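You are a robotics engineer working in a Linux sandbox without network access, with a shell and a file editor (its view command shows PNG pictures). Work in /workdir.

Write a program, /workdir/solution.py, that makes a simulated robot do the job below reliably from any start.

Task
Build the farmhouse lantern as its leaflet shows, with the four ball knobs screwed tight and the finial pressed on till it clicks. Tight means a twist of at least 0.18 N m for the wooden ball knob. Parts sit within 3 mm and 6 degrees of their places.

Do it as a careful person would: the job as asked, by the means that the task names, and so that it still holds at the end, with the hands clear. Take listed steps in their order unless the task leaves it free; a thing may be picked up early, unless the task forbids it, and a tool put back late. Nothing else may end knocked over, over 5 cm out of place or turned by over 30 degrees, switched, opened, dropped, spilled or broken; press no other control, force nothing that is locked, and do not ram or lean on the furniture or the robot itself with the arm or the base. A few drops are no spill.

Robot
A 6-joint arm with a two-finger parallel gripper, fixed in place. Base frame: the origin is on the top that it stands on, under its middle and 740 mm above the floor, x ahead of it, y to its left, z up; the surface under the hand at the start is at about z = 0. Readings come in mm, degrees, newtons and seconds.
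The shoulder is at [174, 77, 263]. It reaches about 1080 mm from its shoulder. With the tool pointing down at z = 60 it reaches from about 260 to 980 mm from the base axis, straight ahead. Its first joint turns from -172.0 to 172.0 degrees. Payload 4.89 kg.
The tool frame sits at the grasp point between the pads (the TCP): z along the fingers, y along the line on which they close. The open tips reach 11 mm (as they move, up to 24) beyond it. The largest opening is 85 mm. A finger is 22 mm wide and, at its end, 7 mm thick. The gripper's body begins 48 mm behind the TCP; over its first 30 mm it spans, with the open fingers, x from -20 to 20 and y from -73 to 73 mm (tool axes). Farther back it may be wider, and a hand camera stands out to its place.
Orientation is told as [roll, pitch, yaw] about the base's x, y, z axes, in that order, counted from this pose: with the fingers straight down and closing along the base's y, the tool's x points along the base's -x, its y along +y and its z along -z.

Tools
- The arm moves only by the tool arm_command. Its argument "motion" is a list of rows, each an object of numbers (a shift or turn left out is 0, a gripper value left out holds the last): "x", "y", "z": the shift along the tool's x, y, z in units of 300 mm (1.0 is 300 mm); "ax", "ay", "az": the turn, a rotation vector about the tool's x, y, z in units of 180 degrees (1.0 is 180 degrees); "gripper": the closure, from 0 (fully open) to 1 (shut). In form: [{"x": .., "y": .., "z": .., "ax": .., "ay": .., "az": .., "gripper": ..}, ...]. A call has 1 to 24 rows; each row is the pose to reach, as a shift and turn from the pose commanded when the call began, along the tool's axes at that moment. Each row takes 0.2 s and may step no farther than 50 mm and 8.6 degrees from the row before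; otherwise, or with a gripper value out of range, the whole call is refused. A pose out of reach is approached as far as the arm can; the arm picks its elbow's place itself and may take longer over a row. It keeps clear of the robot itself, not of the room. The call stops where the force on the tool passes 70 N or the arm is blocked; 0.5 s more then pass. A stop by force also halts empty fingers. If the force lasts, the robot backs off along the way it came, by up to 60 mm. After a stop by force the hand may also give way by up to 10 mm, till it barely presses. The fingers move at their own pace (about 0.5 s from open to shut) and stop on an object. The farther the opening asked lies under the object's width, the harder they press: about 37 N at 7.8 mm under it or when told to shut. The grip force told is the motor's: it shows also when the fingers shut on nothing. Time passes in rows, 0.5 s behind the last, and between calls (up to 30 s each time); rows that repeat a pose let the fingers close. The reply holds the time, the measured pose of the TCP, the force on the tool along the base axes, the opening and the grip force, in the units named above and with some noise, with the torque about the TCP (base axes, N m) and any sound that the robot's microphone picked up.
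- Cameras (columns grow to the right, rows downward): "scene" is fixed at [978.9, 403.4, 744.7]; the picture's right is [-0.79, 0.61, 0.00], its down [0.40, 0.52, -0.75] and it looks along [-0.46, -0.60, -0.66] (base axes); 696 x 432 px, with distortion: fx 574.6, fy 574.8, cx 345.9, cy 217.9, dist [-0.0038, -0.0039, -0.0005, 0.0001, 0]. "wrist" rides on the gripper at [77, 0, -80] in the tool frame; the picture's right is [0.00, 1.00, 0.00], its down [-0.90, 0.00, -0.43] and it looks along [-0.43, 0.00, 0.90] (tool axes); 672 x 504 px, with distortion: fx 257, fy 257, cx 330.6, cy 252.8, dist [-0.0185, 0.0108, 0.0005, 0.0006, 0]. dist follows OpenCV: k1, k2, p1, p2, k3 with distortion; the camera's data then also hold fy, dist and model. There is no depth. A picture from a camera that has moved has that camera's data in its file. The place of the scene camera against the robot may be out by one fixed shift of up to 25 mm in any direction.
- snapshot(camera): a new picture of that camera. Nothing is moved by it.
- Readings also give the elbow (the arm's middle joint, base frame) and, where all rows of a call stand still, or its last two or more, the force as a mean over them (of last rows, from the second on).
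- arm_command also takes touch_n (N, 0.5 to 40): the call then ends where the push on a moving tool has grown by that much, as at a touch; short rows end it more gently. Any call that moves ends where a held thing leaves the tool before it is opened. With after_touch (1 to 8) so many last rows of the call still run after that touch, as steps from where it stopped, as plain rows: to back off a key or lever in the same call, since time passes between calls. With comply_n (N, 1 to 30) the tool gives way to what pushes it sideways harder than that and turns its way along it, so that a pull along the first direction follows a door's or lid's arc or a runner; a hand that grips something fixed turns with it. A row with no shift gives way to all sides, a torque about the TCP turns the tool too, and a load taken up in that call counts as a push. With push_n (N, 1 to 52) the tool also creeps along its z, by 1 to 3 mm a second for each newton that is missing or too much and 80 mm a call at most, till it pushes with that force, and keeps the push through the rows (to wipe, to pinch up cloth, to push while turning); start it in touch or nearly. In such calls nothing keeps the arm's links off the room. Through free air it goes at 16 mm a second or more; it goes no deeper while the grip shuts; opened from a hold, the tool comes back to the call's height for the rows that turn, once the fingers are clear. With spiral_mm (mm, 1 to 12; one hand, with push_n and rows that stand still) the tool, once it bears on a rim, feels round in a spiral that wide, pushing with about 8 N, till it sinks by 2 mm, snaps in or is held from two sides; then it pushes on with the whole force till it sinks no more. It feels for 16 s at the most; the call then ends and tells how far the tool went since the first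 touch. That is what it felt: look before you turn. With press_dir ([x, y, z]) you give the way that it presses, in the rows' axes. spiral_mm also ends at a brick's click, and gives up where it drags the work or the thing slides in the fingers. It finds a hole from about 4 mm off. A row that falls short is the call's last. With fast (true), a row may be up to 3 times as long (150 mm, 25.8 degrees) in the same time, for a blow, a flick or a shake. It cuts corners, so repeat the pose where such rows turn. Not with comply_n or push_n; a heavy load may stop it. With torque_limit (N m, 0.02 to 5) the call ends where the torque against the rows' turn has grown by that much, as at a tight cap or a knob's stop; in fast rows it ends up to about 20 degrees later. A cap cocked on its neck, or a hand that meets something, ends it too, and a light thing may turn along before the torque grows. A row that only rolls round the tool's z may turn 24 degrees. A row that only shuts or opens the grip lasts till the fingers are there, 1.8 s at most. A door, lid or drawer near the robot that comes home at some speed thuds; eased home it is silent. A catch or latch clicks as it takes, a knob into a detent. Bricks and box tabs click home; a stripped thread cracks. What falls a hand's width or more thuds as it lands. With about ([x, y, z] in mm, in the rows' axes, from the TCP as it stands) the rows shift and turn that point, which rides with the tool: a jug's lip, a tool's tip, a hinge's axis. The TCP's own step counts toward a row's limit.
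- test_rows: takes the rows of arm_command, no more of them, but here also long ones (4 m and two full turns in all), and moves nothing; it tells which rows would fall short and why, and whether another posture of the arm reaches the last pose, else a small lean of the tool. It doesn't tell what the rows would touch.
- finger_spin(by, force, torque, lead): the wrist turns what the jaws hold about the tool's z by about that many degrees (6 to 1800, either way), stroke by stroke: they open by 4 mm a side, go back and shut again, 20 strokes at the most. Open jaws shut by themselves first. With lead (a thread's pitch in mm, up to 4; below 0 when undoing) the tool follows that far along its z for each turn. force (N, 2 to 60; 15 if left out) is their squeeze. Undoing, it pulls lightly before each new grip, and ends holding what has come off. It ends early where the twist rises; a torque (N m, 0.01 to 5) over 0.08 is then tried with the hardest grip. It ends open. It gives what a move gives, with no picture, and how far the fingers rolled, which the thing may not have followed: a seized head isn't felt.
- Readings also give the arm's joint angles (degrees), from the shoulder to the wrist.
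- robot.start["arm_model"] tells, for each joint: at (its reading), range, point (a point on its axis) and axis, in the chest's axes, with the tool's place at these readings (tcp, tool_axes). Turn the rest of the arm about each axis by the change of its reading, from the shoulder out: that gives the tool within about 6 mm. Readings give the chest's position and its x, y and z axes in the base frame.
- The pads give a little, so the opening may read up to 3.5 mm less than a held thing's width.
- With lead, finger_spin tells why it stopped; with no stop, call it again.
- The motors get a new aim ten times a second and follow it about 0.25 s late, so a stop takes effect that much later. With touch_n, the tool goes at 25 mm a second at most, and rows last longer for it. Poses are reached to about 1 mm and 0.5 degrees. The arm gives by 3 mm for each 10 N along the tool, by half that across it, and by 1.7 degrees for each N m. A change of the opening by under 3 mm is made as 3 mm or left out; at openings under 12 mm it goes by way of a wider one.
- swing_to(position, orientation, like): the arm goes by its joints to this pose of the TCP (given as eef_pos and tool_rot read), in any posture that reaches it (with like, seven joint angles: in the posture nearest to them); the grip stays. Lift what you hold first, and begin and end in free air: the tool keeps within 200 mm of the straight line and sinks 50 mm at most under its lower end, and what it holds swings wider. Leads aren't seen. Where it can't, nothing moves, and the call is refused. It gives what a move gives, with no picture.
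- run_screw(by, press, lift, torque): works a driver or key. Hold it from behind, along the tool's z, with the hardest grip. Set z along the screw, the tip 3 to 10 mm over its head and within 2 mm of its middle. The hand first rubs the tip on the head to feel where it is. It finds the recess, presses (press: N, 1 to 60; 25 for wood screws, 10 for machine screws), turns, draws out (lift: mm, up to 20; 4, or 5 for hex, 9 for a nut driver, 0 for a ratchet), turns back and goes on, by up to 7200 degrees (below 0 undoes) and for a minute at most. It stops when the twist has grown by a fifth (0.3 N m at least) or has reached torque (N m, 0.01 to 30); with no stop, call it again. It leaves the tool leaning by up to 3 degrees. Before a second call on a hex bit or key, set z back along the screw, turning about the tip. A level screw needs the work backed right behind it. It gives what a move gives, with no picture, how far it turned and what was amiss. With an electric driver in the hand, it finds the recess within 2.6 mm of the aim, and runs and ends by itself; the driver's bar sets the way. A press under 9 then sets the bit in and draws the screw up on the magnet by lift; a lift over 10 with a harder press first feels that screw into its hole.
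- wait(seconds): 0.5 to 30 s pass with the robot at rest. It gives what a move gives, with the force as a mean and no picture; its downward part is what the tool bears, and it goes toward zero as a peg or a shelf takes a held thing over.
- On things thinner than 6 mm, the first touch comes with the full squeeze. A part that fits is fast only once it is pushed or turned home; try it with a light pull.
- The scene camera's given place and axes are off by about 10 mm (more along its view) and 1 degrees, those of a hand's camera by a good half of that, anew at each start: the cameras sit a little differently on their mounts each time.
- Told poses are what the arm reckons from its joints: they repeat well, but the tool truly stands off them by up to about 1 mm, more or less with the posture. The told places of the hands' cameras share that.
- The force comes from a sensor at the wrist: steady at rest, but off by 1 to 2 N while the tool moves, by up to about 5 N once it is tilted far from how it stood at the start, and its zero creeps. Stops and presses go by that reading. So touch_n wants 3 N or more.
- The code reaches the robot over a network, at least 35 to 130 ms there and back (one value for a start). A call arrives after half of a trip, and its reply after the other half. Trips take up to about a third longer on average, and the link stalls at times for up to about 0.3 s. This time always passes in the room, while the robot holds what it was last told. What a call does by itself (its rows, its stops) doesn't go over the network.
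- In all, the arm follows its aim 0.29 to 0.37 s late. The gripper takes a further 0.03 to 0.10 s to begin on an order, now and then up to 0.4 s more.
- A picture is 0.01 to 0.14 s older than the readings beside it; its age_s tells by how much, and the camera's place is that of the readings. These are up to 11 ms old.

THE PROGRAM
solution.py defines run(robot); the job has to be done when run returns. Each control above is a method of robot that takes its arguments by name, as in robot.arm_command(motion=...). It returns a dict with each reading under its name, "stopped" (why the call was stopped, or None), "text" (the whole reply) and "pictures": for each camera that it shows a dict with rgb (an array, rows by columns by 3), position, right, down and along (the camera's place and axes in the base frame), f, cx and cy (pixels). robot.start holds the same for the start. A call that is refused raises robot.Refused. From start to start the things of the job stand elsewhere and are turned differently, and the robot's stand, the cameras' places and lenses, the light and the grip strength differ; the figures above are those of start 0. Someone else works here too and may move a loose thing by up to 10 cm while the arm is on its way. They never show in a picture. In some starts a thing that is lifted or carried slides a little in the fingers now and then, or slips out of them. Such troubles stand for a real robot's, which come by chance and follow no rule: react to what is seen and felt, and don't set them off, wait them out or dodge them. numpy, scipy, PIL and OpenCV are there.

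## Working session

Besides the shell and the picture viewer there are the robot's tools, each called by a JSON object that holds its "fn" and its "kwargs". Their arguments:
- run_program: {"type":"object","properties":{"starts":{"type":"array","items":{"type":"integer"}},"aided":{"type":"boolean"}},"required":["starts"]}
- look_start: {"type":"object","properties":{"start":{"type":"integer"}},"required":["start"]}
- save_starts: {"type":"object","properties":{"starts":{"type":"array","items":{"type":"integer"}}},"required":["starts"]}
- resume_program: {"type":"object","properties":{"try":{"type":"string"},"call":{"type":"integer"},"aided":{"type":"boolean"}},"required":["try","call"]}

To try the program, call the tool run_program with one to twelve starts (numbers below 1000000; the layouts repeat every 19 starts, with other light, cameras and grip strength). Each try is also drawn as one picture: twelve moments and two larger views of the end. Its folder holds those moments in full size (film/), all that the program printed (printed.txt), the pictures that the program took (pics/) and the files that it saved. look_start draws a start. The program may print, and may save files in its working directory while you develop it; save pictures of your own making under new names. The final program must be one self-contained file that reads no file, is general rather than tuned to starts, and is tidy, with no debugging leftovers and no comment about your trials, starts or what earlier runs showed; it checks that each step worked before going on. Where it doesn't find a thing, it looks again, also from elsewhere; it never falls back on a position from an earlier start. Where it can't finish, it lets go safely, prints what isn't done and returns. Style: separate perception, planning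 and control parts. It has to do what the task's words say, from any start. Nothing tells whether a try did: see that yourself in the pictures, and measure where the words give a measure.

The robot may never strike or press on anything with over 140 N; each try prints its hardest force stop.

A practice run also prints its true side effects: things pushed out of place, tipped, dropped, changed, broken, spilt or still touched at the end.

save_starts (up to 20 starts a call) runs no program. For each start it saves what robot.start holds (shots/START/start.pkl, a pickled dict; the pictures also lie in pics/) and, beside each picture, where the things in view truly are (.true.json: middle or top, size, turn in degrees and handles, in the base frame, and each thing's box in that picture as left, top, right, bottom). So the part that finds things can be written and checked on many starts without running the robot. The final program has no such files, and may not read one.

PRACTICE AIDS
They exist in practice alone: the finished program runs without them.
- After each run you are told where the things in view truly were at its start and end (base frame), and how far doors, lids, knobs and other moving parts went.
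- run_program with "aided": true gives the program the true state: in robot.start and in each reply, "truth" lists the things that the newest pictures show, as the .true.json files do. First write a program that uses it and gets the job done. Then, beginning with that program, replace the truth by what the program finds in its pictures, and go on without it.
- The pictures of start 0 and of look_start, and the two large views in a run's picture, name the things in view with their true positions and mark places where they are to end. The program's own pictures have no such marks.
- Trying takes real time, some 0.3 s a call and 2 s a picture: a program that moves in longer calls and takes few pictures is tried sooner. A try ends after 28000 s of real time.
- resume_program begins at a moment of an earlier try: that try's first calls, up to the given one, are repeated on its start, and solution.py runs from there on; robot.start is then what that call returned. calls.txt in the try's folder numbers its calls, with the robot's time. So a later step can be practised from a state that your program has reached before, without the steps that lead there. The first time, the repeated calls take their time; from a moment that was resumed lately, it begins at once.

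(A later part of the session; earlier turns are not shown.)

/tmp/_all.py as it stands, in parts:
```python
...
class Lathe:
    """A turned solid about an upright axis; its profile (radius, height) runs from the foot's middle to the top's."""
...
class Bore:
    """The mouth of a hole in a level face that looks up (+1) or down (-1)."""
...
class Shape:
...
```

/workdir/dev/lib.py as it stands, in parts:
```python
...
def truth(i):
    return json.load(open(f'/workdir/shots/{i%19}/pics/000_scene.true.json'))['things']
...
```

View /workdir/v/a.png

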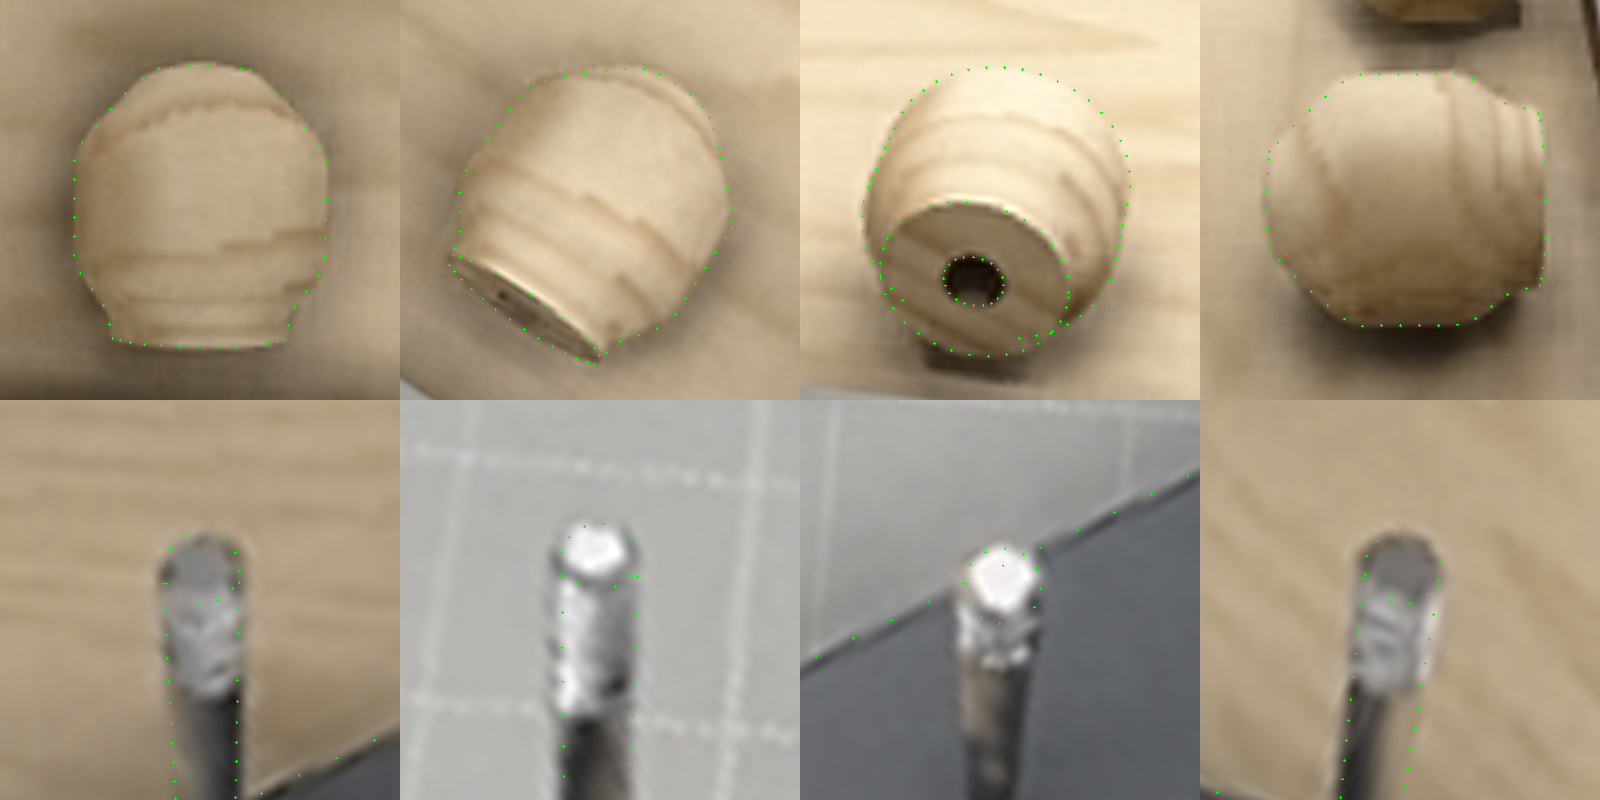

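```bash
cd /workdir; ls; ls src dev; wc -l src/*
```

```text
dev
pics
runs
shots
solution.py
src
start0
v
dev:
ba0.py
base0.py
cal0.pkl
cal1.pkl
cal10.pkl
cal11.pkl
cal12.pkl
cal13.pkl
cal14.pkl
cal15.pkl
cal16.pkl
cal17.pkl
cal18.pkl
cal2.pkl
cal3.pkl
cal4.pkl
cal5.pkl
cal6.pkl
cal7.pkl
cal8.pkl
cal9.pkl
lib.py
meas.py
meas2.py

src:
00_head.py
10_shapes.py
11_solids.py
12_kit.py
20_camera.py
21_fit.py
  100 src/00_head.py
   28 src/10_shapes.py
  137 src/11_solids.py
   29 src/12_kit.py
  145 src/20_camera.py
  111 src/21_fit.py
  550 total
```

```bash
cd /workdir; cat src/00_head.py src/10_shapes.py src/11_solids.py src/12_kit.py
```

```text
"""Builds the farmhouse lantern as its leaflet shows.

The file has five parts: geometry, the kit's shapes, perception, planning and control; the job itself comes last.
Lengths are in mm, angles in degrees, forces in newtons.
"""
import itertools
from dataclasses import dataclass, field

import cv2
import numpy as np
from scipy import ndimage
from scipy.optimize import least_squares
from scipy.spatial.transform import Rotation


class Trouble(Exception):
    """A step did not go as planned."""


# ======================================================================================================================
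# Geometry: poses are 4 x 4 matrices
# ======================================================================================================================

EX, EY, EZ = np.eye(3)
FINGERS_DOWN = np.diag([-1.0, 1.0, -1.0])


def unit(v):
    v = np.asarray(v, float)
    return v / np.maximum(np.linalg.norm(v, axis=-1, keepdims=True), 1e-9)


def spin(axis, degrees=1.0):
    return Rotation.from_rotvec(np.asarray(axis, float) * degrees, degrees=True).as_matrix()


def turn_of(rot):
    return Rotation.from_matrix(rot[:3, :3]).as_rotvec(degrees=True)


def pose(place=(0, 0, 0), rot=None):
    out = np.eye(4)
    out[:3, 3] = place
    if rot is not None:
        out[:3, :3] = rot
    return out


def inv(frame):
    return pose(-frame[:3, :3].T @ frame[:3, 3], frame[:3, :3].T)


def apply(frame, points):
    return np.asarray(points, float) @ frame[:3, :3].T + frame[:3, 3]


def shifted(frame, by):
    return pose(frame[:3, 3] + by, frame[:3, :3])


def nudged(frame, step):
    """The frame shifted by step[:3] and turned about its origin by step[3:]."""
    return pose(frame[:3, 3] + step[:3], spin(step[3:]) @ frame[:3, :3])


def angle_between(a, b):
    return float(np.degrees(np.arccos(np.clip(unit(a) @ unit(b), -1, 1))))


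def align(a, b):
    """The least rotation that takes direction a to direction b."""
    axis = np.cross(a, b)
    if np.linalg.norm(axis) < 1e-9:
        axis = np.cross(a, EX if abs(unit(a)[0]) < 0.9 else EY)
    return spin(unit(axis), angle_between(a, b))


def heading(v):
    return float(np.degrees(np.arctan2(v[1], v[0])))


def level(degrees):
    return spin(EZ, degrees)[:, 0]


def wrap(degrees):
    return (degrees + 180.0) % 360.0 - 180.0


def hand_down(yaw, lean=0.0):
    """The hand's attitude with the camera looking towards yaw; a positive lean points the fingers back from there."""
    return spin(EZ, yaw) @ spin(EY, lean) @ FINGERS_DOWN


def hand_yaw(frame):
    return heading(frame[:3, 1]) - 90.0


def box_corners(low, high):
    return np.array(list(itertools.product(*zip(low, high))), float)


# ======================================================================================================================
# Shapes of the hand and of the kit
# ======================================================================================================================

CAMERA_PLACE = (77.0, 0.0, -80.0)
FULL_OPENING = 85.3


def tip_reach(opening):
    """How far the finger tips stand out beyond the TCP."""
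    return np.sqrt(57.0 ** 2 - (opening / 2 - 4.5) ** 2) - 32.0


def finger_blocks(opening):
    """Corner points of convex blocks that hold the fingers and the palm, in the tool's frame."""
    inner, tip = opening / 2, tip_reach(opening)
    knuckle = np.interp(opening, [0, 25, 85], [-68, -72, -95])
    outlines = [(11.5, [(inner, tip), (inner + 8, tip), (inner + 12, tip - 8), (inner + 13, tip - 39), (inner, tip - 39)]),
                (15.0, [(inner, tip - 38), (inner + 14, tip - 37), (inner + 33, tip - 47), (inner + 30, tip - 58),
                        (inner, tip - 58)]),
                (20.0, [(inner, tip - 55), (inner + 14, tip - 50), (20, -90), (5, -85)]),
                (15.0, [(inner + 16, tip - 50), (inner + 33, tip - 47), (71, knuckle), (50, knuckle)])]
    blocks = [np.array([(x, side * y, z) for y, z in outline for x in (-half, half)])
              for half, outline in outlines for side in (-1, 1)]
    blocks.append(np.vstack([box_corners((-16, -20, -48), (16, 20, -56)), box_corners((-21, -42, -75), (21, 42, -95))]))
    return blocks


class Lathe:
    """A turned solid about an upright axis; its profile (radius, height) runs from the foot's middle to the top's."""

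    def __init__(self, profile, at=(0.0, 0.0), spacing=2.0):
        self.profile = np.array(profile, float)
        self.at = np.array([*at, 0.0])
        self.spacing = spacing
        self.runs = np.diff(self.profile, axis=0)
        self.normals = unit(self.runs)[:, ::-1] * (1, -1)

    def distance(self, points):
        local = points - self.at
        flat = np.stack([np.hypot(local[..., 0], local[..., 1]), local[..., 2]], -1)[..., None, :] - self.profile[:-1]
        share = np.clip((flat * self.runs).sum(-1) / (self.runs ** 2).sum(-1), 0, 1)
        gap = np.linalg.norm(flat - share[..., None] * self.runs, axis=-1).min(-1)
        rise = flat[..., 1] / np.where(self.runs[:, 1] == 0, 1e-9, self.runs[:, 1])
        crossings = ((rise >= 0) & (rise < 1) & (flat[..., 0] < rise * self.runs[:, 0])).sum(-1)
        return np.where(crossings % 2 == 1, -gap, gap)

    def edges(self, eye):
        """Points and tangents of the outline and the sharp rims, as seen from the eye."""
        eye = eye - self.at
        reach, bearing = np.hypot(*eye[:2]), np.arctan2(eye[1], eye[0])
        points, tangents = [], []
        for start, run, normal in zip(self.profile, self.runs, self.normals):
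            cosine = (start[0] - normal[1] / normal[0] * (eye[2] - start[1])) / reach if abs(normal[0]) > 0.1 else 2.0
            if abs(cosine) < 0.98:
                count = int(np.clip(np.linalg.norm(run) / self.spacing, 1, 30))
                line = start + run * ((np.arange(count) + 0.5) / count)[:, None]
                for angle in bearing + np.arccos(cosine) * np.array([-1, 1]):
                    plane = np.array([[np.cos(angle), np.sin(angle), 0], EZ])
                    points.append(line @ plane)
                    tangents.append(np.tile(unit(run) @ plane, (count, 1)))
        for (radius, height), below, above in zip(self.profile[1:], self.normals, self.normals[1:]):
            if below[0] * above[1] - below[1] * above[0] <= 0 or radius < 1:
                continue
            angles = np.linspace(0, 2 * np.pi, int(np.clip(6.3 * radius / self.spacing, 12, 48)), endpoint=False)
            out = np.c_[np.cos(angles), np.sin(angles), 0 * angles]
            facing = [n[0] * (out @ eye - radius) + n[1] * (eye[2] - height) > 0 for n in (below, above)]
            shown = facing[0] | facing[1] if below @ above < 0.4 else facing[0] ^ facing[1]
            points.append((radius * out + height * EZ)[shown])
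            tangents.append(np.cross(EZ, out)[shown])
        return np.vstack(points) + self.at, np.vstack(tangents)


class Block:
    """A box, or a box that narrows upwards."""

    def __init__(self, foot, low, high, top=None, spacing=4.0):
        signs = np.array([(1, 1), (-1, 1), (-1, -1), (1, -1)]) / 2
        self.corners = np.vstack([np.c_[signs * foot, [low] * 4], np.c_[signs * (top or foot), [high] * 4]])
        faces = [(3, 2, 1, 0), (4, 5, 6, 7)] + [(k, (k + 1) % 4, 4 + (k + 1) % 4, 4 + k) for k in range(4)]
        corners = self.corners[np.array(faces)]
        self.normals = unit(np.cross(corners[:, 1] - corners[:, 0], corners[:, 2] - corners[:, 1]))
        self.offsets = (self.normals * corners[:, 0]).sum(1)
        points, tangents, sides = [], [], []
        for (i, first), (j, second) in itertools.combinations(enumerate(faces), 2):
            shared = sorted(set(first) & set(second))
            if len(shared) == 2:
                a, b = self.corners[shared]
                count = max(int(np.linalg.norm(b - a) / spacing), 1)
                points += list(a + (b - a) * ((np.arange(count) + 0.5) / count)[:, None])
                tangents += [unit(b - a)] * count
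                sides += [(i, j)] * count
        self.points, self.tangents, self.sides = np.array(points), np.array(tangents), np.array(sides)

    def distance(self, points):
        beyond = points @ self.normals.T - self.offsets
        return np.linalg.norm(np.maximum(beyond, 0), axis=-1) + np.minimum(beyond.max(-1), 0)

    def edges(self, eye):
        shown = (self.normals @ eye > self.offsets)[self.sides].any(1)
        return self.points[shown], self.tangents[shown]


class Bore:
    """The mouth of a hole in a level face that looks up (+1) or down (-1)."""

    def __init__(self, place, radius, facing):
        angles = np.linspace(0, 2 * np.pi, 20, endpoint=False)
        out = np.c_[np.cos(angles), np.sin(angles), 0 * angles]
        self.place, self.facing = np.array(place, float), facing
        self.points, self.tangents = self.place + radius * out, np.cross(EZ, out)

    def edges(self, eye):
        count = len(self.points) if unit(eye - self.place)[2] * self.facing > 0.25 else 0
        return self.points[:count], self.tangents[:count]


@dataclass(eq=False)
class Shape:
    name: str
    solids: list
    bores: list
    height: float
    radius: float

    def distance(self, points):
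        return np.min([solid.distance(points) for solid in self.solids], axis=0)

    def edges(self, eye):
        points, tangents = zip(*(piece.edges(eye) for piece in self.solids + self.bores))
        return np.vstack(points), np.vstack(tangents)


@dataclass(eq=False)
class Part:
    """A shape at a pose; the shape's origin is the middle of its foot."""
    shape: Shape
    pose: np.ndarray
    score: float = 0.0

    @property
    def axis(self):
        return self.pose[:3, 2]

    @property
    def middle(self):
        return self.at(self.shape.height / 2)

    def at(self, height, x=0.0, y=0.0):
        return apply(self.pose, (x, y, height))

    def moved(self, frame):
        return Part(self.shape, frame @ self.pose, self.score)

    def distance(self, points):
        """Distance from the part's surface; it is exact only within 40 mm."""
        local = apply(inv(self.pose), points)
        out = np.maximum(np.hypot(local[..., 0], local[..., 1]) - self.shape.radius,
                         np.maximum(-local[..., 2], local[..., 2] - self.shape.height))
        near = out < 40
        if near.any():
            out[near] = self.shape.distance(local[near])
        return out


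ROD_OFFSET, ROD_TOP, SLAB_TOP, STUD_TOP, BORE = 50.0, 178.0, 22.0, 29.0, 3.65
CUP_FLOOR, ROOF_PLATE, ROOF_SEAT = 12.5, 8.0, 48.0
ROD_PLACES = [(x * ROD_OFFSET, y * ROD_OFFSET) for x, y in ((1, 1), (-1, 1), (-1, -1), (1, -1))]

BASE = Shape("base",
             [Block((149.7, 149.7), 4, SLAB_TOP, spacing=5),
              Lathe([(0, SLAB_TOP), (3.9, SLAB_TOP), (3.9, STUD_TOP - 1), (2.9, STUD_TOP), (0, STUD_TOP)])]
             + [Lathe([(0, SLAB_TOP), (2.8, SLAB_TOP), (2.8, ROD_TOP - 1), (2, ROD_TOP), (0, ROD_TOP)], at, 4)
                for at in ROD_PLACES], [], ROD_TOP, 107)
CUP = Shape("cup", [Lathe([(0, 0), (28.8, 0), (28.8, 21.5), (25.7, 21.5), (25.7, CUP_FLOOR), (0, CUP_FLOOR)])],
            [Bore((0, 0, CUP_FLOOR), 25.5, 1)], 22, 30)
CANDLE = Shape("candle", [Lathe([(0, 0), (24.9, 0), (24.9, 69.6), (20.2, 69.6), (19, 66), (0, 66)], spacing=3),
                          Lathe([(0, 66), (1.5, 68), (3.3, 73), (0, 84)])], [], 84, 25)
RAIL = Shape("rail", [Block((127.8, 23.8), 0, 13.9)],
             [Bore((x, 0, z), BORE, up) for x in (-ROD_OFFSET, ROD_OFFSET) for z, up in ((0, -1), (13.9, 1))], 14, 66)
SPINDLE = Shape("spindle",
                [Lathe([(0, 0), (12, 0), (12, 12), (9.5, 15), (12, 20), (12, 60), (9.5, 65), (12, 68), (12, 80), (0, 80)])],
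                [Bore((0, 0, 0), 3.45, -1), Bore((0, 0, 80), 3.45, 1)], 80, 12)
ROOF = Shape("roof",
             [Block((133.8, 133.8), 0, ROOF_PLATE), Block((70, 70), ROOF_PLATE, 26, (32, 32), spacing=9),
              Block((32, 32), 26, ROOF_SEAT), Lathe([(0, ROOF_SEAT), (2.8, ROOF_SEAT), (2.8, 55), (2, 56), (0, 56)])],
             [Bore((*at, ROOF_PLATE), BORE, 1) for at in ROD_PLACES], 56, 95)
KNOB = Shape("knob", [Lathe([(0, 0), (10, 0), (10, 3), (14, 10), (14, 19), (10.5, 26), (5, 30), (0, 30)])],
             [Bore((0, 0, 0), 3.3, -1)], 30, 14)
FINIAL = Shape("finial", [Lathe([(0, 0), (11, 0), (11, 12), (7, 16), (10.5, 22.5), (9.7, 25.5), (0.5, 42.4), (0, 42.4)])],
               [Bore((0, 0, 0), 3.1, -1)], 42, 11)
KIT = {BASE: 1, ROOF: 1, RAIL: 8, CANDLE: 1, CUP: 1, SPINDLE: 4, FINIAL: 1, KNOB: 4}
```

```bash
cd /workdir; cat src/20_camera.py src/21_fit.py; cat dev/lib.py dev/base0.py
```

```text
# ======================================================================================================================
# Perception
# ======================================================================================================================

class Camera:
    """The hand camera: its lens, its place on the hand and its colour cast."""

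    def __init__(self, picture, tool):
        self.focal = np.array([picture["f"], picture.get("fy", picture["f"])], float)
        self.centre = np.array([picture["cx"], picture["cy"]], float)
        self.dist = np.array(picture.get("dist", np.zeros(5)), float)
        self.size = np.array(picture["rgb"].shape[1::-1])
        self.told_mount = pose(CAMERA_PLACE, tool[:3, :3].T @ self.told_axes(picture))
        self.mount = self.told_mount
        self.cast = np.zeros(3, np.float32)

    @staticmethod
    def told_axes(picture):
        return Rotation.from_matrix(np.c_[picture["right"], picture["down"], picture["along"]]).as_matrix()

    def pixels(self, local):
        """Pixels of points given in the camera's frame; those out of its field go far outside the picture."""
        xy = local[..., :2] / np.maximum(local[..., 2:], 1e-3)
        xy = np.clip(xy, -2.5, 2.5)
        x, y = xy[..., 0], xy[..., 1]
        k1, k2, p1, p2, k3 = self.dist
        r2 = x * x + y * y
        gain = 1 + r2 * (k1 + r2 * (k2 + r2 * k3))
        bent = np.stack([x * gain + 2 * p1 * x * y + p2 * (r2 + 2 * x * x),
                         y * gain + p1 * (r2 + 2 * y * y) + 2 * p2 * x * y], -1)
        return bent * self.focal + self.centre

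    def rays(self, pixels):
        matrix = np.array([[self.focal[0], 0, self.centre[0]], [0, self.focal[1], self.centre[1]], [0, 0, 1]])
        xy = cv2.undistortPoints(np.asarray(pixels, float).reshape(-1, 1, 2), matrix, self.dist)[:, 0]
        return np.c_[xy, np.ones(len(xy))]


class View:
    """One picture of the hand camera, with the pose of the hand that took it."""

    def __init__(self, camera, picture, place, opening):
        self.camera = camera
        self.rgb = np.ascontiguousarray(picture["rgb"])
        self.tool = pose(place, camera.told_axes(picture) @ camera.told_mount[:3, :3].T)
        self.opening = opening
        self.smooth = cv2.GaussianBlur(self.rgb.astype(np.float32), (0, 0), 0.6)
        self._free = self._tones = None

    def refresh(self):
        self._free = self._tones = None

    @property
    def frame(self):
        return self.tool @ self.camera.mount

    @property
    def eye(self):
        return self.frame[:3, 3]

    def project(self, points):
        return self.camera.pixels(apply(inv(self.frame), points))

    def rays(self, pixels):
        return unit(self.camera.rays(pixels) @ self.frame[:3, :3].T)

    @property
    def tones(self):
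        """Log brightness, redness and yellowness, freed of the colour cast."""
        if self._tones is None:
            log = np.log(self.smooth + 12.0) - self.camera.cast
            r, g, b = log[..., 0], log[..., 1], log[..., 2]
            self._tones = np.dstack([(r + g + b) / 3, r - g, g - b])
        return self._tones

    @property
    def free(self):
        """1 where the picture is not hidden by the hand itself."""
        if self._free is None:
            mask = np.ones(self.rgb.shape[:2], np.uint8)
            for block in finger_blocks(self.opening):
                outline = self.camera.pixels(apply(inv(self.camera.mount), block))
                cv2.fillConvexPoly(mask, cv2.convexHull(np.round(outline).astype(np.int32)), 0)
            mask[[0, -1]] = mask[:, [0, -1]] = 0
            self._free = cv2.erode(mask, np.ones((5, 5), np.uint8))
        return self._free

    def sample(self, pixels, image=None):
        pixels = np.asarray(pixels, np.float32)
        grid = pixels if pixels.ndim == 3 else pixels[:, None]
        out = cv2.remap(self.tones if image is None else image, grid, None, cv2.INTER_LINEAR)
        return out if pixels.ndim == 3 else out[:, 0]

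    def sees(self, pixels):
        return self.sample(pixels, self.free) > 0


def matched_rays(views):
    """Pairs of rays (in the camera's frame) that see the same speck of the room in two views."""
    sift = cv2.SIFT_create(1200, contrastThreshold=0.012, enable_precise_upscale=True)
    found = []
    for view in views:
        mask = cv2.erode(view.free, np.ones((41, 41), np.uint8))
        marks, looks = sift.detectAndCompute(cv2.cvtColor(view.rgb, cv2.COLOR_RGB2GRAY), mask)
        found.append((view.camera.rays([m.pt for m in marks]), looks) if len(marks) > 8 else None)
    matcher, pairs = cv2.BFMatcher(), []
    for i, j in itertools.combinations(range(len(views)), 2):
        if found[i] and found[j]:
            for best, second in matcher.knnMatch(found[i][1], found[j][1], k=2):
                if best.distance < 0.72 * second.distance:
                    pairs.append((i, j, *found[i][0][best.queryIdx], *found[j][0][best.trainIdx]))
    return np.array(pairs).reshape(-1, 8)


def calibrate(camera, views):
    """Finds where the camera truly sits on the hand; gives the specks that it located on the way."""
    pairs = matched_rays(views)
    tools = np.array([view.tool for view in views])

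    def meet(step, pairs):
        frames = tools @ nudged(camera.told_mount, step)
        first, second = frames[pairs[:, 0].astype(int)], frames[pairs[:, 1].astype(int)]
        a = np.einsum("nij,nj->ni", first[:, :3, :3], pairs[:, 2:5])
        b = np.einsum("nij,nj->ni", second[:, :3, :3], pairs[:, 5:8])
        across, apart = np.cross(a, b), second[:, :3, 3] - first[:, :3, 3]
        square = (across ** 2).sum(1) + 1e-12
        far_a = (np.cross(apart, b) * across).sum(1) / square
        far_b = (np.cross(apart, a) * across).sum(1) / square
        miss = (apart * across).sum(1) / np.sqrt(square) / (np.hypot(far_a, far_b) + 1e-6) * camera.focal[0]
        return miss, first[:, :3, 3] + far_a[:, None] * a

    miss, specks = meet(np.zeros(6), pairs)
    pairs = pairs[(abs(miss) < 16) & (specks[:, 2] > -50) & (specks[:, 2] < 280)]
    if len(pairs) < 60:
        raise Trouble("the hand camera could not be calibrated")
    step = np.zeros(6)
    for scale in (4.0, 1.2, 0.35):
        step = least_squares(lambda s: meet(s, pairs)[0], step, loss="cauchy", f_scale=scale).x
    camera.mount = nudged(camera.told_mount, step)
    for view in views:
        view.refresh()
    miss, specks = meet(step, pairs)
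    return specks[abs(miss) < 0.6]


SIGHT_STEPS = np.array([2.0, 4, 7, 11, 16, 22, 29, 37, 46, 57, 70, 85, 103, 125, 150])


@dataclass
class Evidence:
    """The edges that pictures show next to a part's outline."""
    offsets: np.ndarray       # pixels from the outline, three candidates for each point
    strengths: np.ndarray
    by_part: np.ndarray       # how the outline's points move in the picture when the part is nudged
    by_mount: np.ndarray      # the same for the camera's mount
    source: np.ndarray        # which view each point is from

    def weigh(self, moved, blur):
        """For each point: how well an edge supports it, and where that edge is."""
        likely = self.strengths * np.exp(-0.5 * ((self.offsets - moved[:, None]) / blur) ** 2)
        total = likely.sum(1)
        return total / (total + 0.15), (likely * self.offsets).sum(1) / (total + 1e-9)

    def support(self, moved):
        return (self.strengths * np.exp(-0.5 * ((self.offsets - moved[:, None]) / 0.8) ** 2)).max(1)


def visible_outline(part, view, others=()):
    eye = view.eye
    points, tangents = part.shape.edges(apply(inv(part.pose), eye))
    points, tangents = apply(part.pose, points), tangents @ part.pose[:3, :3].T
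    if len(points):
        keep = view.sees(view.project(points)) & (points[:, 2] > -1e3)
        points, tangents = points[keep], tangents[keep]
    if len(points):
        towards = unit(eye - points)
        sight = points[:, None] + towards[:, None] * SIGHT_STEPS[:, None]
        keep = abs((towards * tangents).sum(1)) < 0.97
        keep &= part.distance(sight[:, SIGHT_STEPS < part.shape.height + part.shape.radius]).min(1) > -0.35
        for other in others:
            if other is not part:
                keep &= other.distance(sight).min(1) > 0.5
        points, tangents = points[keep], tangents[keep]
    return points, tangents


def gather(part, views, span, others=()):
    """Looks for edges within span pixels of the part's outline."""
    steps = np.arange(-span - 1, span + 1.01, 0.5)
    rows = []
    for index, view in enumerate(views):
        points, tangents = visible_outline(part, view, others)
        if len(points) < 6:
            continue
        pixels = view.project(points)
        slopes = (view.project(points[:, None] + 0.1 * np.eye(3)) - pixels[:, None]) / 0.1
        along = unit(np.einsum("nk,nkj->nj", tangents, slopes))
        across = along[:, ::-1] * (1, -1)
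        line = pixels[:, None] + across[:, None] * steps[:, None]
        colour = np.mean([view.sample(line + side * along[:, None], view.smooth) for side in (-1, 0, 1)], axis=0)
        change = (colour[:, 2:] - colour[:, :-2]) / (colour.mean((1, 2), keepdims=True) + 25)
        grey = change.mean(2)
        edge = np.sqrt(grey ** 2 + 1.5 * ((change - grey[..., None]) ** 2).sum(2)) * view.sees(line[:, 1:-1])
        before, here, after = edge[:, :-2], edge[:, 1:-1], edge[:, 2:]
        peaks = np.where((here > before) & (here >= after) & (before * after > 0), here, 0)
        offsets = steps[2:-2] + 0.25 * (before - after) / np.minimum(before - 2 * here + after, -1e-6)
        best = np.argsort(-peaks, axis=1)[:, :3]
        peaks = np.take_along_axis(peaks, best, 1) ** 2
        shift = np.einsum("nkj,nj->nk", slopes, across)
        turning = np.radians(1.0)
        rows.append((np.clip(np.take_along_axis(offsets, best, 1), -99, 99), peaks / (peaks + 0.04 ** 2),
                     np.c_[shift, np.cross(points - part.pose[:3, 3], shift) * turning],
                     -np.c_[shift @ view.tool[:3, :3], np.cross(points - view.eye, shift) @ view.tool[:3, :3] * turning],
                     np.full(len(points), index)))
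    return Evidence(*(np.concatenate(column) for column in zip(*rows))) if rows else None


def stiffness(shift, turn, frame=None):
    """How firmly a fit is held to its first guess, given the guess's doubts along and about the frame's axes."""
    axes = np.kron(np.eye(2), np.eye(3) if frame is None else frame[:3, :3])
    return axes @ np.diag(1 / np.r_[np.broadcast_to(shift, 3), np.broadcast_to(turn, 3)] ** 2) @ axes.T


def fit(part, views, held_by, spans=(5, 3, 2), others=()):
    """The part, moved till its outline lies on the edges in the views; its score tells how well (0 to 1)."""
    guess, part = part.pose, Part(part.shape, part.pose)
    for span in spans:
        evidence = gather(part, views, span, others)
        if evidence is None:
            return Part(part.shape, guess)
        astray = np.r_[part.pose[:3, 3] - guess[:3, 3], turn_of(part.pose @ inv(guess))]
        step = np.zeros(6)
        for blur in np.geomspace(span / 2, max(span / 6, 0.5), 7):
            weight, offset = evidence.weigh(evidence.by_part @ step, blur)
            weighted = evidence.by_part.T * weight * 0.5
            step = np.linalg.solve(weighted @ evidence.by_part + held_by, weighted @ offset - held_by @ astray)
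        support = evidence.support(evidence.by_part @ step)
        part = Part(part.shape, nudged(part.pose, step), float(support.sum() / (len(support) + 5)))
    return part


def refine_mount(camera, sightings, others):
    """Improves the camera's calibration from parts that were each fitted in several views: (part, views) pairs."""
    normal, pull = stiffness(1.5, 0.2), np.zeros(6)
    for part, views in sightings:
        evidence = gather(part, views, 2, others)
        if evidence is not None:
            weight, offset = evidence.weigh(np.zeros(len(evidence.offsets)), 0.6)
            slopes = np.c_[evidence.by_mount, evidence.by_part]
            both, right = slopes.T * weight @ slopes, slopes.T * weight @ offset
            share = both[:6, 6:] @ np.linalg.inv(both[6:, 6:] + stiffness(5.0, 2.0))
            normal += both[:6, :6] - share @ both[6:, :6]
            pull += right[:6] - share @ right[6:]
    camera.mount = nudged(camera.mount, np.linalg.solve(normal, pull))
import glob,pickle,json,os,sys,time
src=''.join(open(f).read() for f in sorted(glob.glob('/workdir/src/*.py')))
open('/tmp/_all.py','w').write(src)
exec(compile(src,'/tmp/_all.py','exec'))
np.set_printoptions(precision=2,suppress=True,linewidth=170)
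def survey_dir(i): return [d for d in glob.glob(f'/workdir/runs/00[567]_start{i}')][0]
def start_camera(i):
    s=pickle.load(open(f'/workdir/shots/{i%19}/start.pkl','rb'))
    return Camera(s['pictures']['wrist'],pose(s['eef_pos'],Rotation.from_euler('xyz',s['tool_rot'],degrees=True).as_matrix()@FINGERS_DOWN))
def load_old(d,cam):
    V=[]
    for p in pickle.load(open(d+'/log.pkl','rb')):
        if p['cam']!='wrist': continue
        p['rgb']=cv2.imdecode(p['png'],1); v=View(cam,p,p['eef'],p['opening']); v.tag=p['tag']; V.append(v)
    return V
def survey(i):
    cam=start_camera(i); V=load_old(survey_dir(i),cam); f=f'/workdir/dev/cal{i}.pkl'
    if os.path.exists(f): cam.mount,sp=pickle.load(open(f,'rb'))
    else:
        sp=calibrate(cam,V); pickle.dump((cam.mount,sp),open(f,'wb'))
    return cam,V,sp
def truth(i):
    return json.load(open(f'/workdir/shots/{i%19}/pics/000_scene.true.json'))['things']
def save(name,rgb): cv2.imwrite(f'/workdir/v/{name}.png',np.ascontiguousarray(np.clip(rgb,0,255).astype(np.uint8)[...,::-1]))
def tile(ims,n):
    h=max(i.shape[0] for i in ims);w=max(i.shape[1] for i in ims)
    ims=[np.pad(i,((0,h-i.shape[0]),(0,w-i.shape[1]),(0,0))) for i in ims]
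    ims+= [np.zeros_like(ims[0])]*(-len(ims)%n)
    return np.vstack([np.hstack(ims[k:k+n]) for k in range(0,len(ims),n)])
def crop(v,c,r,n=330,parts=(),others=(),gamma=1,col=(0,255,0)):
    c=np.array(c,float);d=unit(c-v.eye);a=np.cross(d,EZ) if abs(d[2])<.995 else EX;a=unit(a);b=np.cross(d,a)
    u,w=np.meshgrid(np.linspace(-r,r,n),np.linspace(-r,r,n))
    o=cv2.remap(v.rgb,v.project(c+u[...,None]*a+w[...,None]*b).astype('f4'),None,cv2.INTER_CUBIC)
    o=(255*(o/255.)**gamma).astype(np.uint8)
    for p in parts:
        P=visible_outline(p,v,others)[0]-v.eye;P=P*((c-v.eye)@d/(P@d))[:,None]+v.eye-c
        for x,y in zip(P@a,P@b): cv2.circle(o,(int(((x+r)/2/r*(n-1))*8),int(((y+r)/2/r*(n-1))*8)),7,col,-1,shift=3)
    return o
def lying(shape,c,h,mid=None):
    R=align(EZ,level(h));return Part(shape,pose(np.array(c)-R[:,2]*(mid or shape.height/2),R))
import numpy as np, pickle, time, os, json
from scipy.spatial.transform import Rotation as Rot
R0=np.diag([-1.,1.,-1.])
def rot_of(r): return Rot.from_euler('xyz',r,degrees=True).as_matrix()@R0
def Rz(d): return Rot.from_euler('z',d,degrees=True).as_matrix()
def Rx(d): return Rot.from_euler('x',d,degrees=True).as_matrix()
def Ry(d): return Rot.from_euler('y',d,degrees=True).as_matrix()
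class A:
    def __init__(s,robot):
        s.r=robot; s.last=robot.start; s.log=[]
    def pose(s): return np.array(s.last['eef_pos']),rot_of(s.last['tool_rot'])
    def show(s,tag):
        l=s.last
        print(tag,l['stopped'],l['eef_pos'],l['tool_rot'],'F',l['force'],'M',l['moment'],'op',l['opening'],l['finger_force'],'t',l['clock'])
        ex=[x for x in l['text'].split('\n') if x.split(':')[0] not in ('clock','eef_pos','tool_rot','force','moment','opening','finger_force','joint angles','elbow','chest position','chest axes',"joints allow a turn about the tool's z of")]
        if ex: print('    >>',ex)
    def go(s,p,R,g=None,step=40,hold=0,**kw):
        for _ in range(6):
            p0,Ra=s.pose()
            d=Ra.T@(np.array(p)-p0); w=Rot.from_matrix(Ra.T@R).as_rotvec(degrees=True)
            n=int(max(np.linalg.norm(d)/step,np.linalg.norm(w)/8))+1
            rows=[]
            for i in range(1,min(n+hold,24)+1):
                a=d*min(i,n)/n/300;b=w*min(i,n)/n/180
                r=dict(x=a[0],y=a[1],z=a[2],ax=b[0],ay=b[1],az=b[2])
                if g is not None: r['gripper']=g
                rows.append({k:float(v) for k,v in r.items()})
            s.last=s.r.arm_command(motion=rows,**kw)
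            s.show('go %s'%np.round(p,1))
            if n<=24 or s.last['stopped']: break
    def rel(s,x=0,y=0,z=0,g=None,n=1,**kw):
        rows=[dict(x=x/300,y=y/300,z=z/300,**({} if g is None else dict(gripper=g)))]*n
        s.last=s.r.arm_command(motion=rows,**kw); s.show(f'rel {x} {y} {z} g={g}')
    def snap(s,c='wrist',tag=''):
        r=s.r.snapshot(camera=c)
        p=dict(r['pictures'][c]); p.update(eef=s.last['eef_pos'],rot=s.last['tool_rot'],opening=s.last['opening'],tag=tag,cam=c,truth=r.get('truth'))
        s.log.append(p)
        return r
    def save(s):
        import cv2
        for p in s.log: p['png']=cv2.imencode('.png',p.pop('rgb'))[1]
        pickle.dump(s.log,open('log.pkl','wb'))
```

View /workdir/start0/pics/000_scene.png

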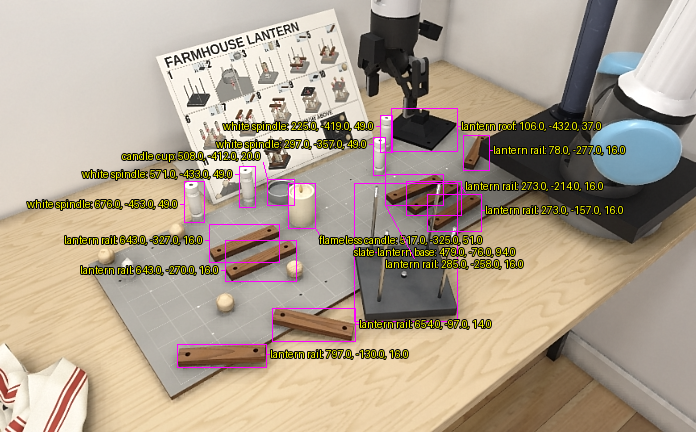

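```bash
cd /workdir; ls v | head -100; cat shots/0/pics/000_scene.true.json | head -c 2500; ls runs
```

```text
a.png
b.png
m0.png
m1.png
m2.png
{"time_s": 0.0, "things": [{"name": "slate lantern base", "centre": [479.0, -76.0, 94.0], "size": [150.0, 150.0, 178.0], "yaw": 58.0, "tilt": 3, "foot_top_z": [-1.0, 188.0], "box": [354, 183, 457, 321]}, {"name": "candle cup", "centre": [508.0, -412.0, 20.0], "size": [59.0, 58.0, 22.0], "yaw": 176.0, "tilt": 0, "foot_top_z": [9.0, 31.0], "box": [267, 179, 294, 205]}, {"name": "flameless candle", "centre": [517.0, -325.0, 51.0], "size": [50.0, 50.0, 84.0], "yaw": 79.0, "tilt": 0, "foot_top_z": [9.0, 93.0], "box": [288, 183, 315, 228]}, {"name": "lantern rail", "centre": [273.0, -157.0, 16.0], "size": [128.0, 24.0, 14.0], "yaw": -178.0, "tilt": 0, "foot_top_z": [9.0, 23.0], "box": [427, 194, 481, 231]}, {"name": "lantern rail", "centre": [654.0, -97.0, 14.0], "size": [128.0, 24.0, 14.0], "yaw": 131.0, "tilt": 7, "foot_top_z": [0.0, 28.0], "box": [272, 308, 355, 341]}, {"name": "lantern rail", "centre": [273.0, -214.0, 16.0], "size": [128.0, 24.0, 14.0], "yaw": -179.0, "tilt": 0, "foot_top_z": [9.0, 23.0], "box": [406, 181, 461, 215]}, {"name": "lantern rail", "centre": [797.0, -130.0, 16.0], "size": [128.0, 24.0, 14.0], "yaw": -34.0, "tilt": 0, "foot_top_z": [9.0, 23.0], "box": [177, 344, 266, 367]}, {"name": "white spindle", "centre": [297.0, -357.0, 49.0], "size": [24.0, 24.0, 80.0], "yaw": -62.0, "tilt": 0, "foot_top_z": [9.0, 89.0], "box": [373, 137, 385, 175]}, {"name": "white spindle", "centre": [676.0, -453.0, 49.0], "size": [24.0, 24.0, 80.0], "yaw": -10.0, "tilt": 0, "foot_top_z": [9.0, 89.0], "box": [184, 181, 204, 222]}, {"name": "white spindle", "centre": [225.0, -419.0, 49.0], "size": [24.0, 24.0, 80.0], "yaw": 126.0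, "tilt": 0, "foot_top_z": [9.0, 89.0], "box": [380, 115, 392, 152]}, {"name": "white spindle", "centre": [571.0, -433.0, 49.0], "size": [24.0, 24.0, 80.0], "yaw": -51.0, "tilt": 0, "foot_top_z": [9.0, 89.0], "box": [239, 166, 255, 207]}, {"name": "lantern rail", "centre": [285.0, -258.0, 16.0], "size": [128.0, 24.0, 14.0], "yaw": 175.0, "tilt": 0, "foot_top_z": [9.0, 23.0], "box": [385, 174, 443, 205]}, {"name": "lantern rail", "centre": [643.0, -270.0, 16.0], "size": [128.0, 24.0, 14.0], "yaw": 176.0, "tilt": 0, "foot_top_z": [9.0, 23.0], "box": [225, 240, 296, 281]}, {"name": "lantern rail", "centre": [78.0, -277.0, 16.0], "size": [128.0, 24.0, 14.0], "yaw": -153.0, "tilt": 0, "foot_top_z": [9.0, 23.0], "box": [463, 135, 489, 170]}, {"name": "lantern rail", "centre": [643.0, -327.0, 16.0], "size": [128.0, 24.0, 14.0], "yaw": 175.0002_start0
003_start4
004_start18
005_start1
006_start0
006_start2
006_start3
006_start4
006_start5
006_start6
006_start7
006_start8
006_start9
007_start10
007_start11
007_start12
007_start13
007_start14
007_start15
007_start16
007_start17
007_start18
008_start12
```

```bash
cd /workdir; python - <<'E'
import re
s=open('src/12_kit.py').read()
s=s.replace('''KNOB = Shape("knob", [Lathe([(0, 0), (10, 0), (10, 3), (14, 10), (14, 19), (10.5, 26), (5, 30), (0, 30)])],
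             [Bore((0, 0, 0), 3.3, -1)], 30, 14)''','''KNOB = Shape("knob", [Lathe([(0, 0), (9.9, 0), (9.9, 2.5), (13.9, 8), (13.9, 20.3), (9.2, 25.9), (5.6, 29.5), (0, 29.5)])],
             [Bore((0, 0, 0), 3.15, -1)], 30, 14)''')
open('src/12_kit.py','w').write(s)
E
cat > dev/t1.py <<'E'
exec(open('/workdir/dev/lib.py').read())
for i in range(19):
    T=truth(i)
    f=lambda n:[(tuple(int(x) for x in t['centre']),int(t['yaw']),t['tilt']) for t in T if n in t['name']]
    print(i,'base',f('base'),'roof',f('roof'),'cup',f('cup'),'candle',f('flameless'))
E
python dev/t1.py
```

```text
0 base [((479, -76, 94), 58, 3)] roof [((106, -432, 37), 109, 0)] cup [((508, -412, 20), 176, 0)] candle [((517, -325, 51), 79, 0)]
1 base [((429, -255, 98), -180, 0)] roof [((63, -365, 37), 53, 0)] cup [((557, -430, 20), -153, 0)] candle [((388, -440, 51), 45, 0)]
2 base [((418, -205, 98), -70, 0)] roof [((27, -400, 37), 83, 0)] cup [((467, -437, 20), -4, 0)] candle [((436, -359, 51), 79, 0)]
3 base [((456, -186, 98), -93, 0)] roof [((52, -421, 37), -157, 0)] cup [((495, -402, 20), -73, 0)] candle [((384, -410, 51), -180, 0)]
4 base [((437, -246, 98), -180, 0)] roof [((84, -439, 37), 90, 0)] cup [((482, -401, 20), -180, 0)] candle [((392, -401, 51), -180, 0)]
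5 base [((429, -255, 98), -180, 0)] roof [((-13, -360, 36), 113, 5)] cup [((685, -431, 20), -88, 0)] candle [((406, -425, 51), 149, 0)]
6 base [((494, -127, 96), -9, 3)] roof [((109, -385, 37), 87, 0)] cup [((524, -409, 20), -180, 0)] candle [((439, -452, 51), 83, 0)]
7 base [((419, -163, 97), -175, 1)] roof [((56, -348, 37), -147, 0)] cup [((475, -410, 20), 180, 0)] candle [((596, -277, 51), 102, 0)]
8 base [((434, -116, 95), -74, 4)] roof [((23, -363, 37), -4, 0)] cup [((475, -410, 20), -180, 0)] candle [((382, -431, 51), 51, 0)]
9 base [((430, -255, 98), 180, 0)] roof [((-9, -362, 36), -12, 6)] cup [((475, -410, 20), -180, 0)] candle [((398, -420, 51), 20, 0)]
10 base [((429, -254, 98), -180, 0)] roof [((51, -356, 37), -50, 0)] cup [((457, -381, 20), 12, 0)] candle [((384, -409, 51), -180, 0)]
11 base [((380, -250, 98), -179, 0)] roof [((43, -330, 37), -178, 0)] cup [((453, -444, 20), 95, 0)] candle [((317, -421, 51), 137, 0)]
12 base [((423, -101, 95), 121, 4)] roof [((47, -345, 37), -140, 0)] cup [((474, -410, 20), -180, 0)] candle [((353, -431, 51), 106, 0)]
13 base [((444, -186, 98), 11, 0)] roof [((49, -415, 37), 76, 0)] cup [((494, -418, 20), 5, 0)] candle [((402, -383, 51), 22, 0)]
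14 base [((367, -249, 98), 73, 0)] roof [((-46, -379, 37), 123, 0)] cup [((452, -391, 20), -93, 0)] candle [((334, -410, 51), -180, 0)]
15 base [((431, -89, 94), 88, 4)] roof [((85, -333, 37), -178, 0)] cup [((474, -402, 20), 166, 0)] candle [((389, -415, 51), 180, 0)]
16 base [((430, -255, 98), 180, 0)] roof [((60, -396, 37), 164, 0)] cup [((475, -410, 20), 180, 0)] candle [((358, -448, 51), 2, 0)]
17 base [((484, -142, 97), 113, 3)] roof [((69, -342, 37), -165, 0)] cup [((502, -443, 20), -180, 0)] candle [((433, -320, 51), -91, 0)]
18 base [((429, -255, 98), -180, 0)] roof [((51, -396, 37), 18, 0)] cup [((486, -415, 20), 65, 0)] candle [((391, -383, 51), 134, 0)]
```

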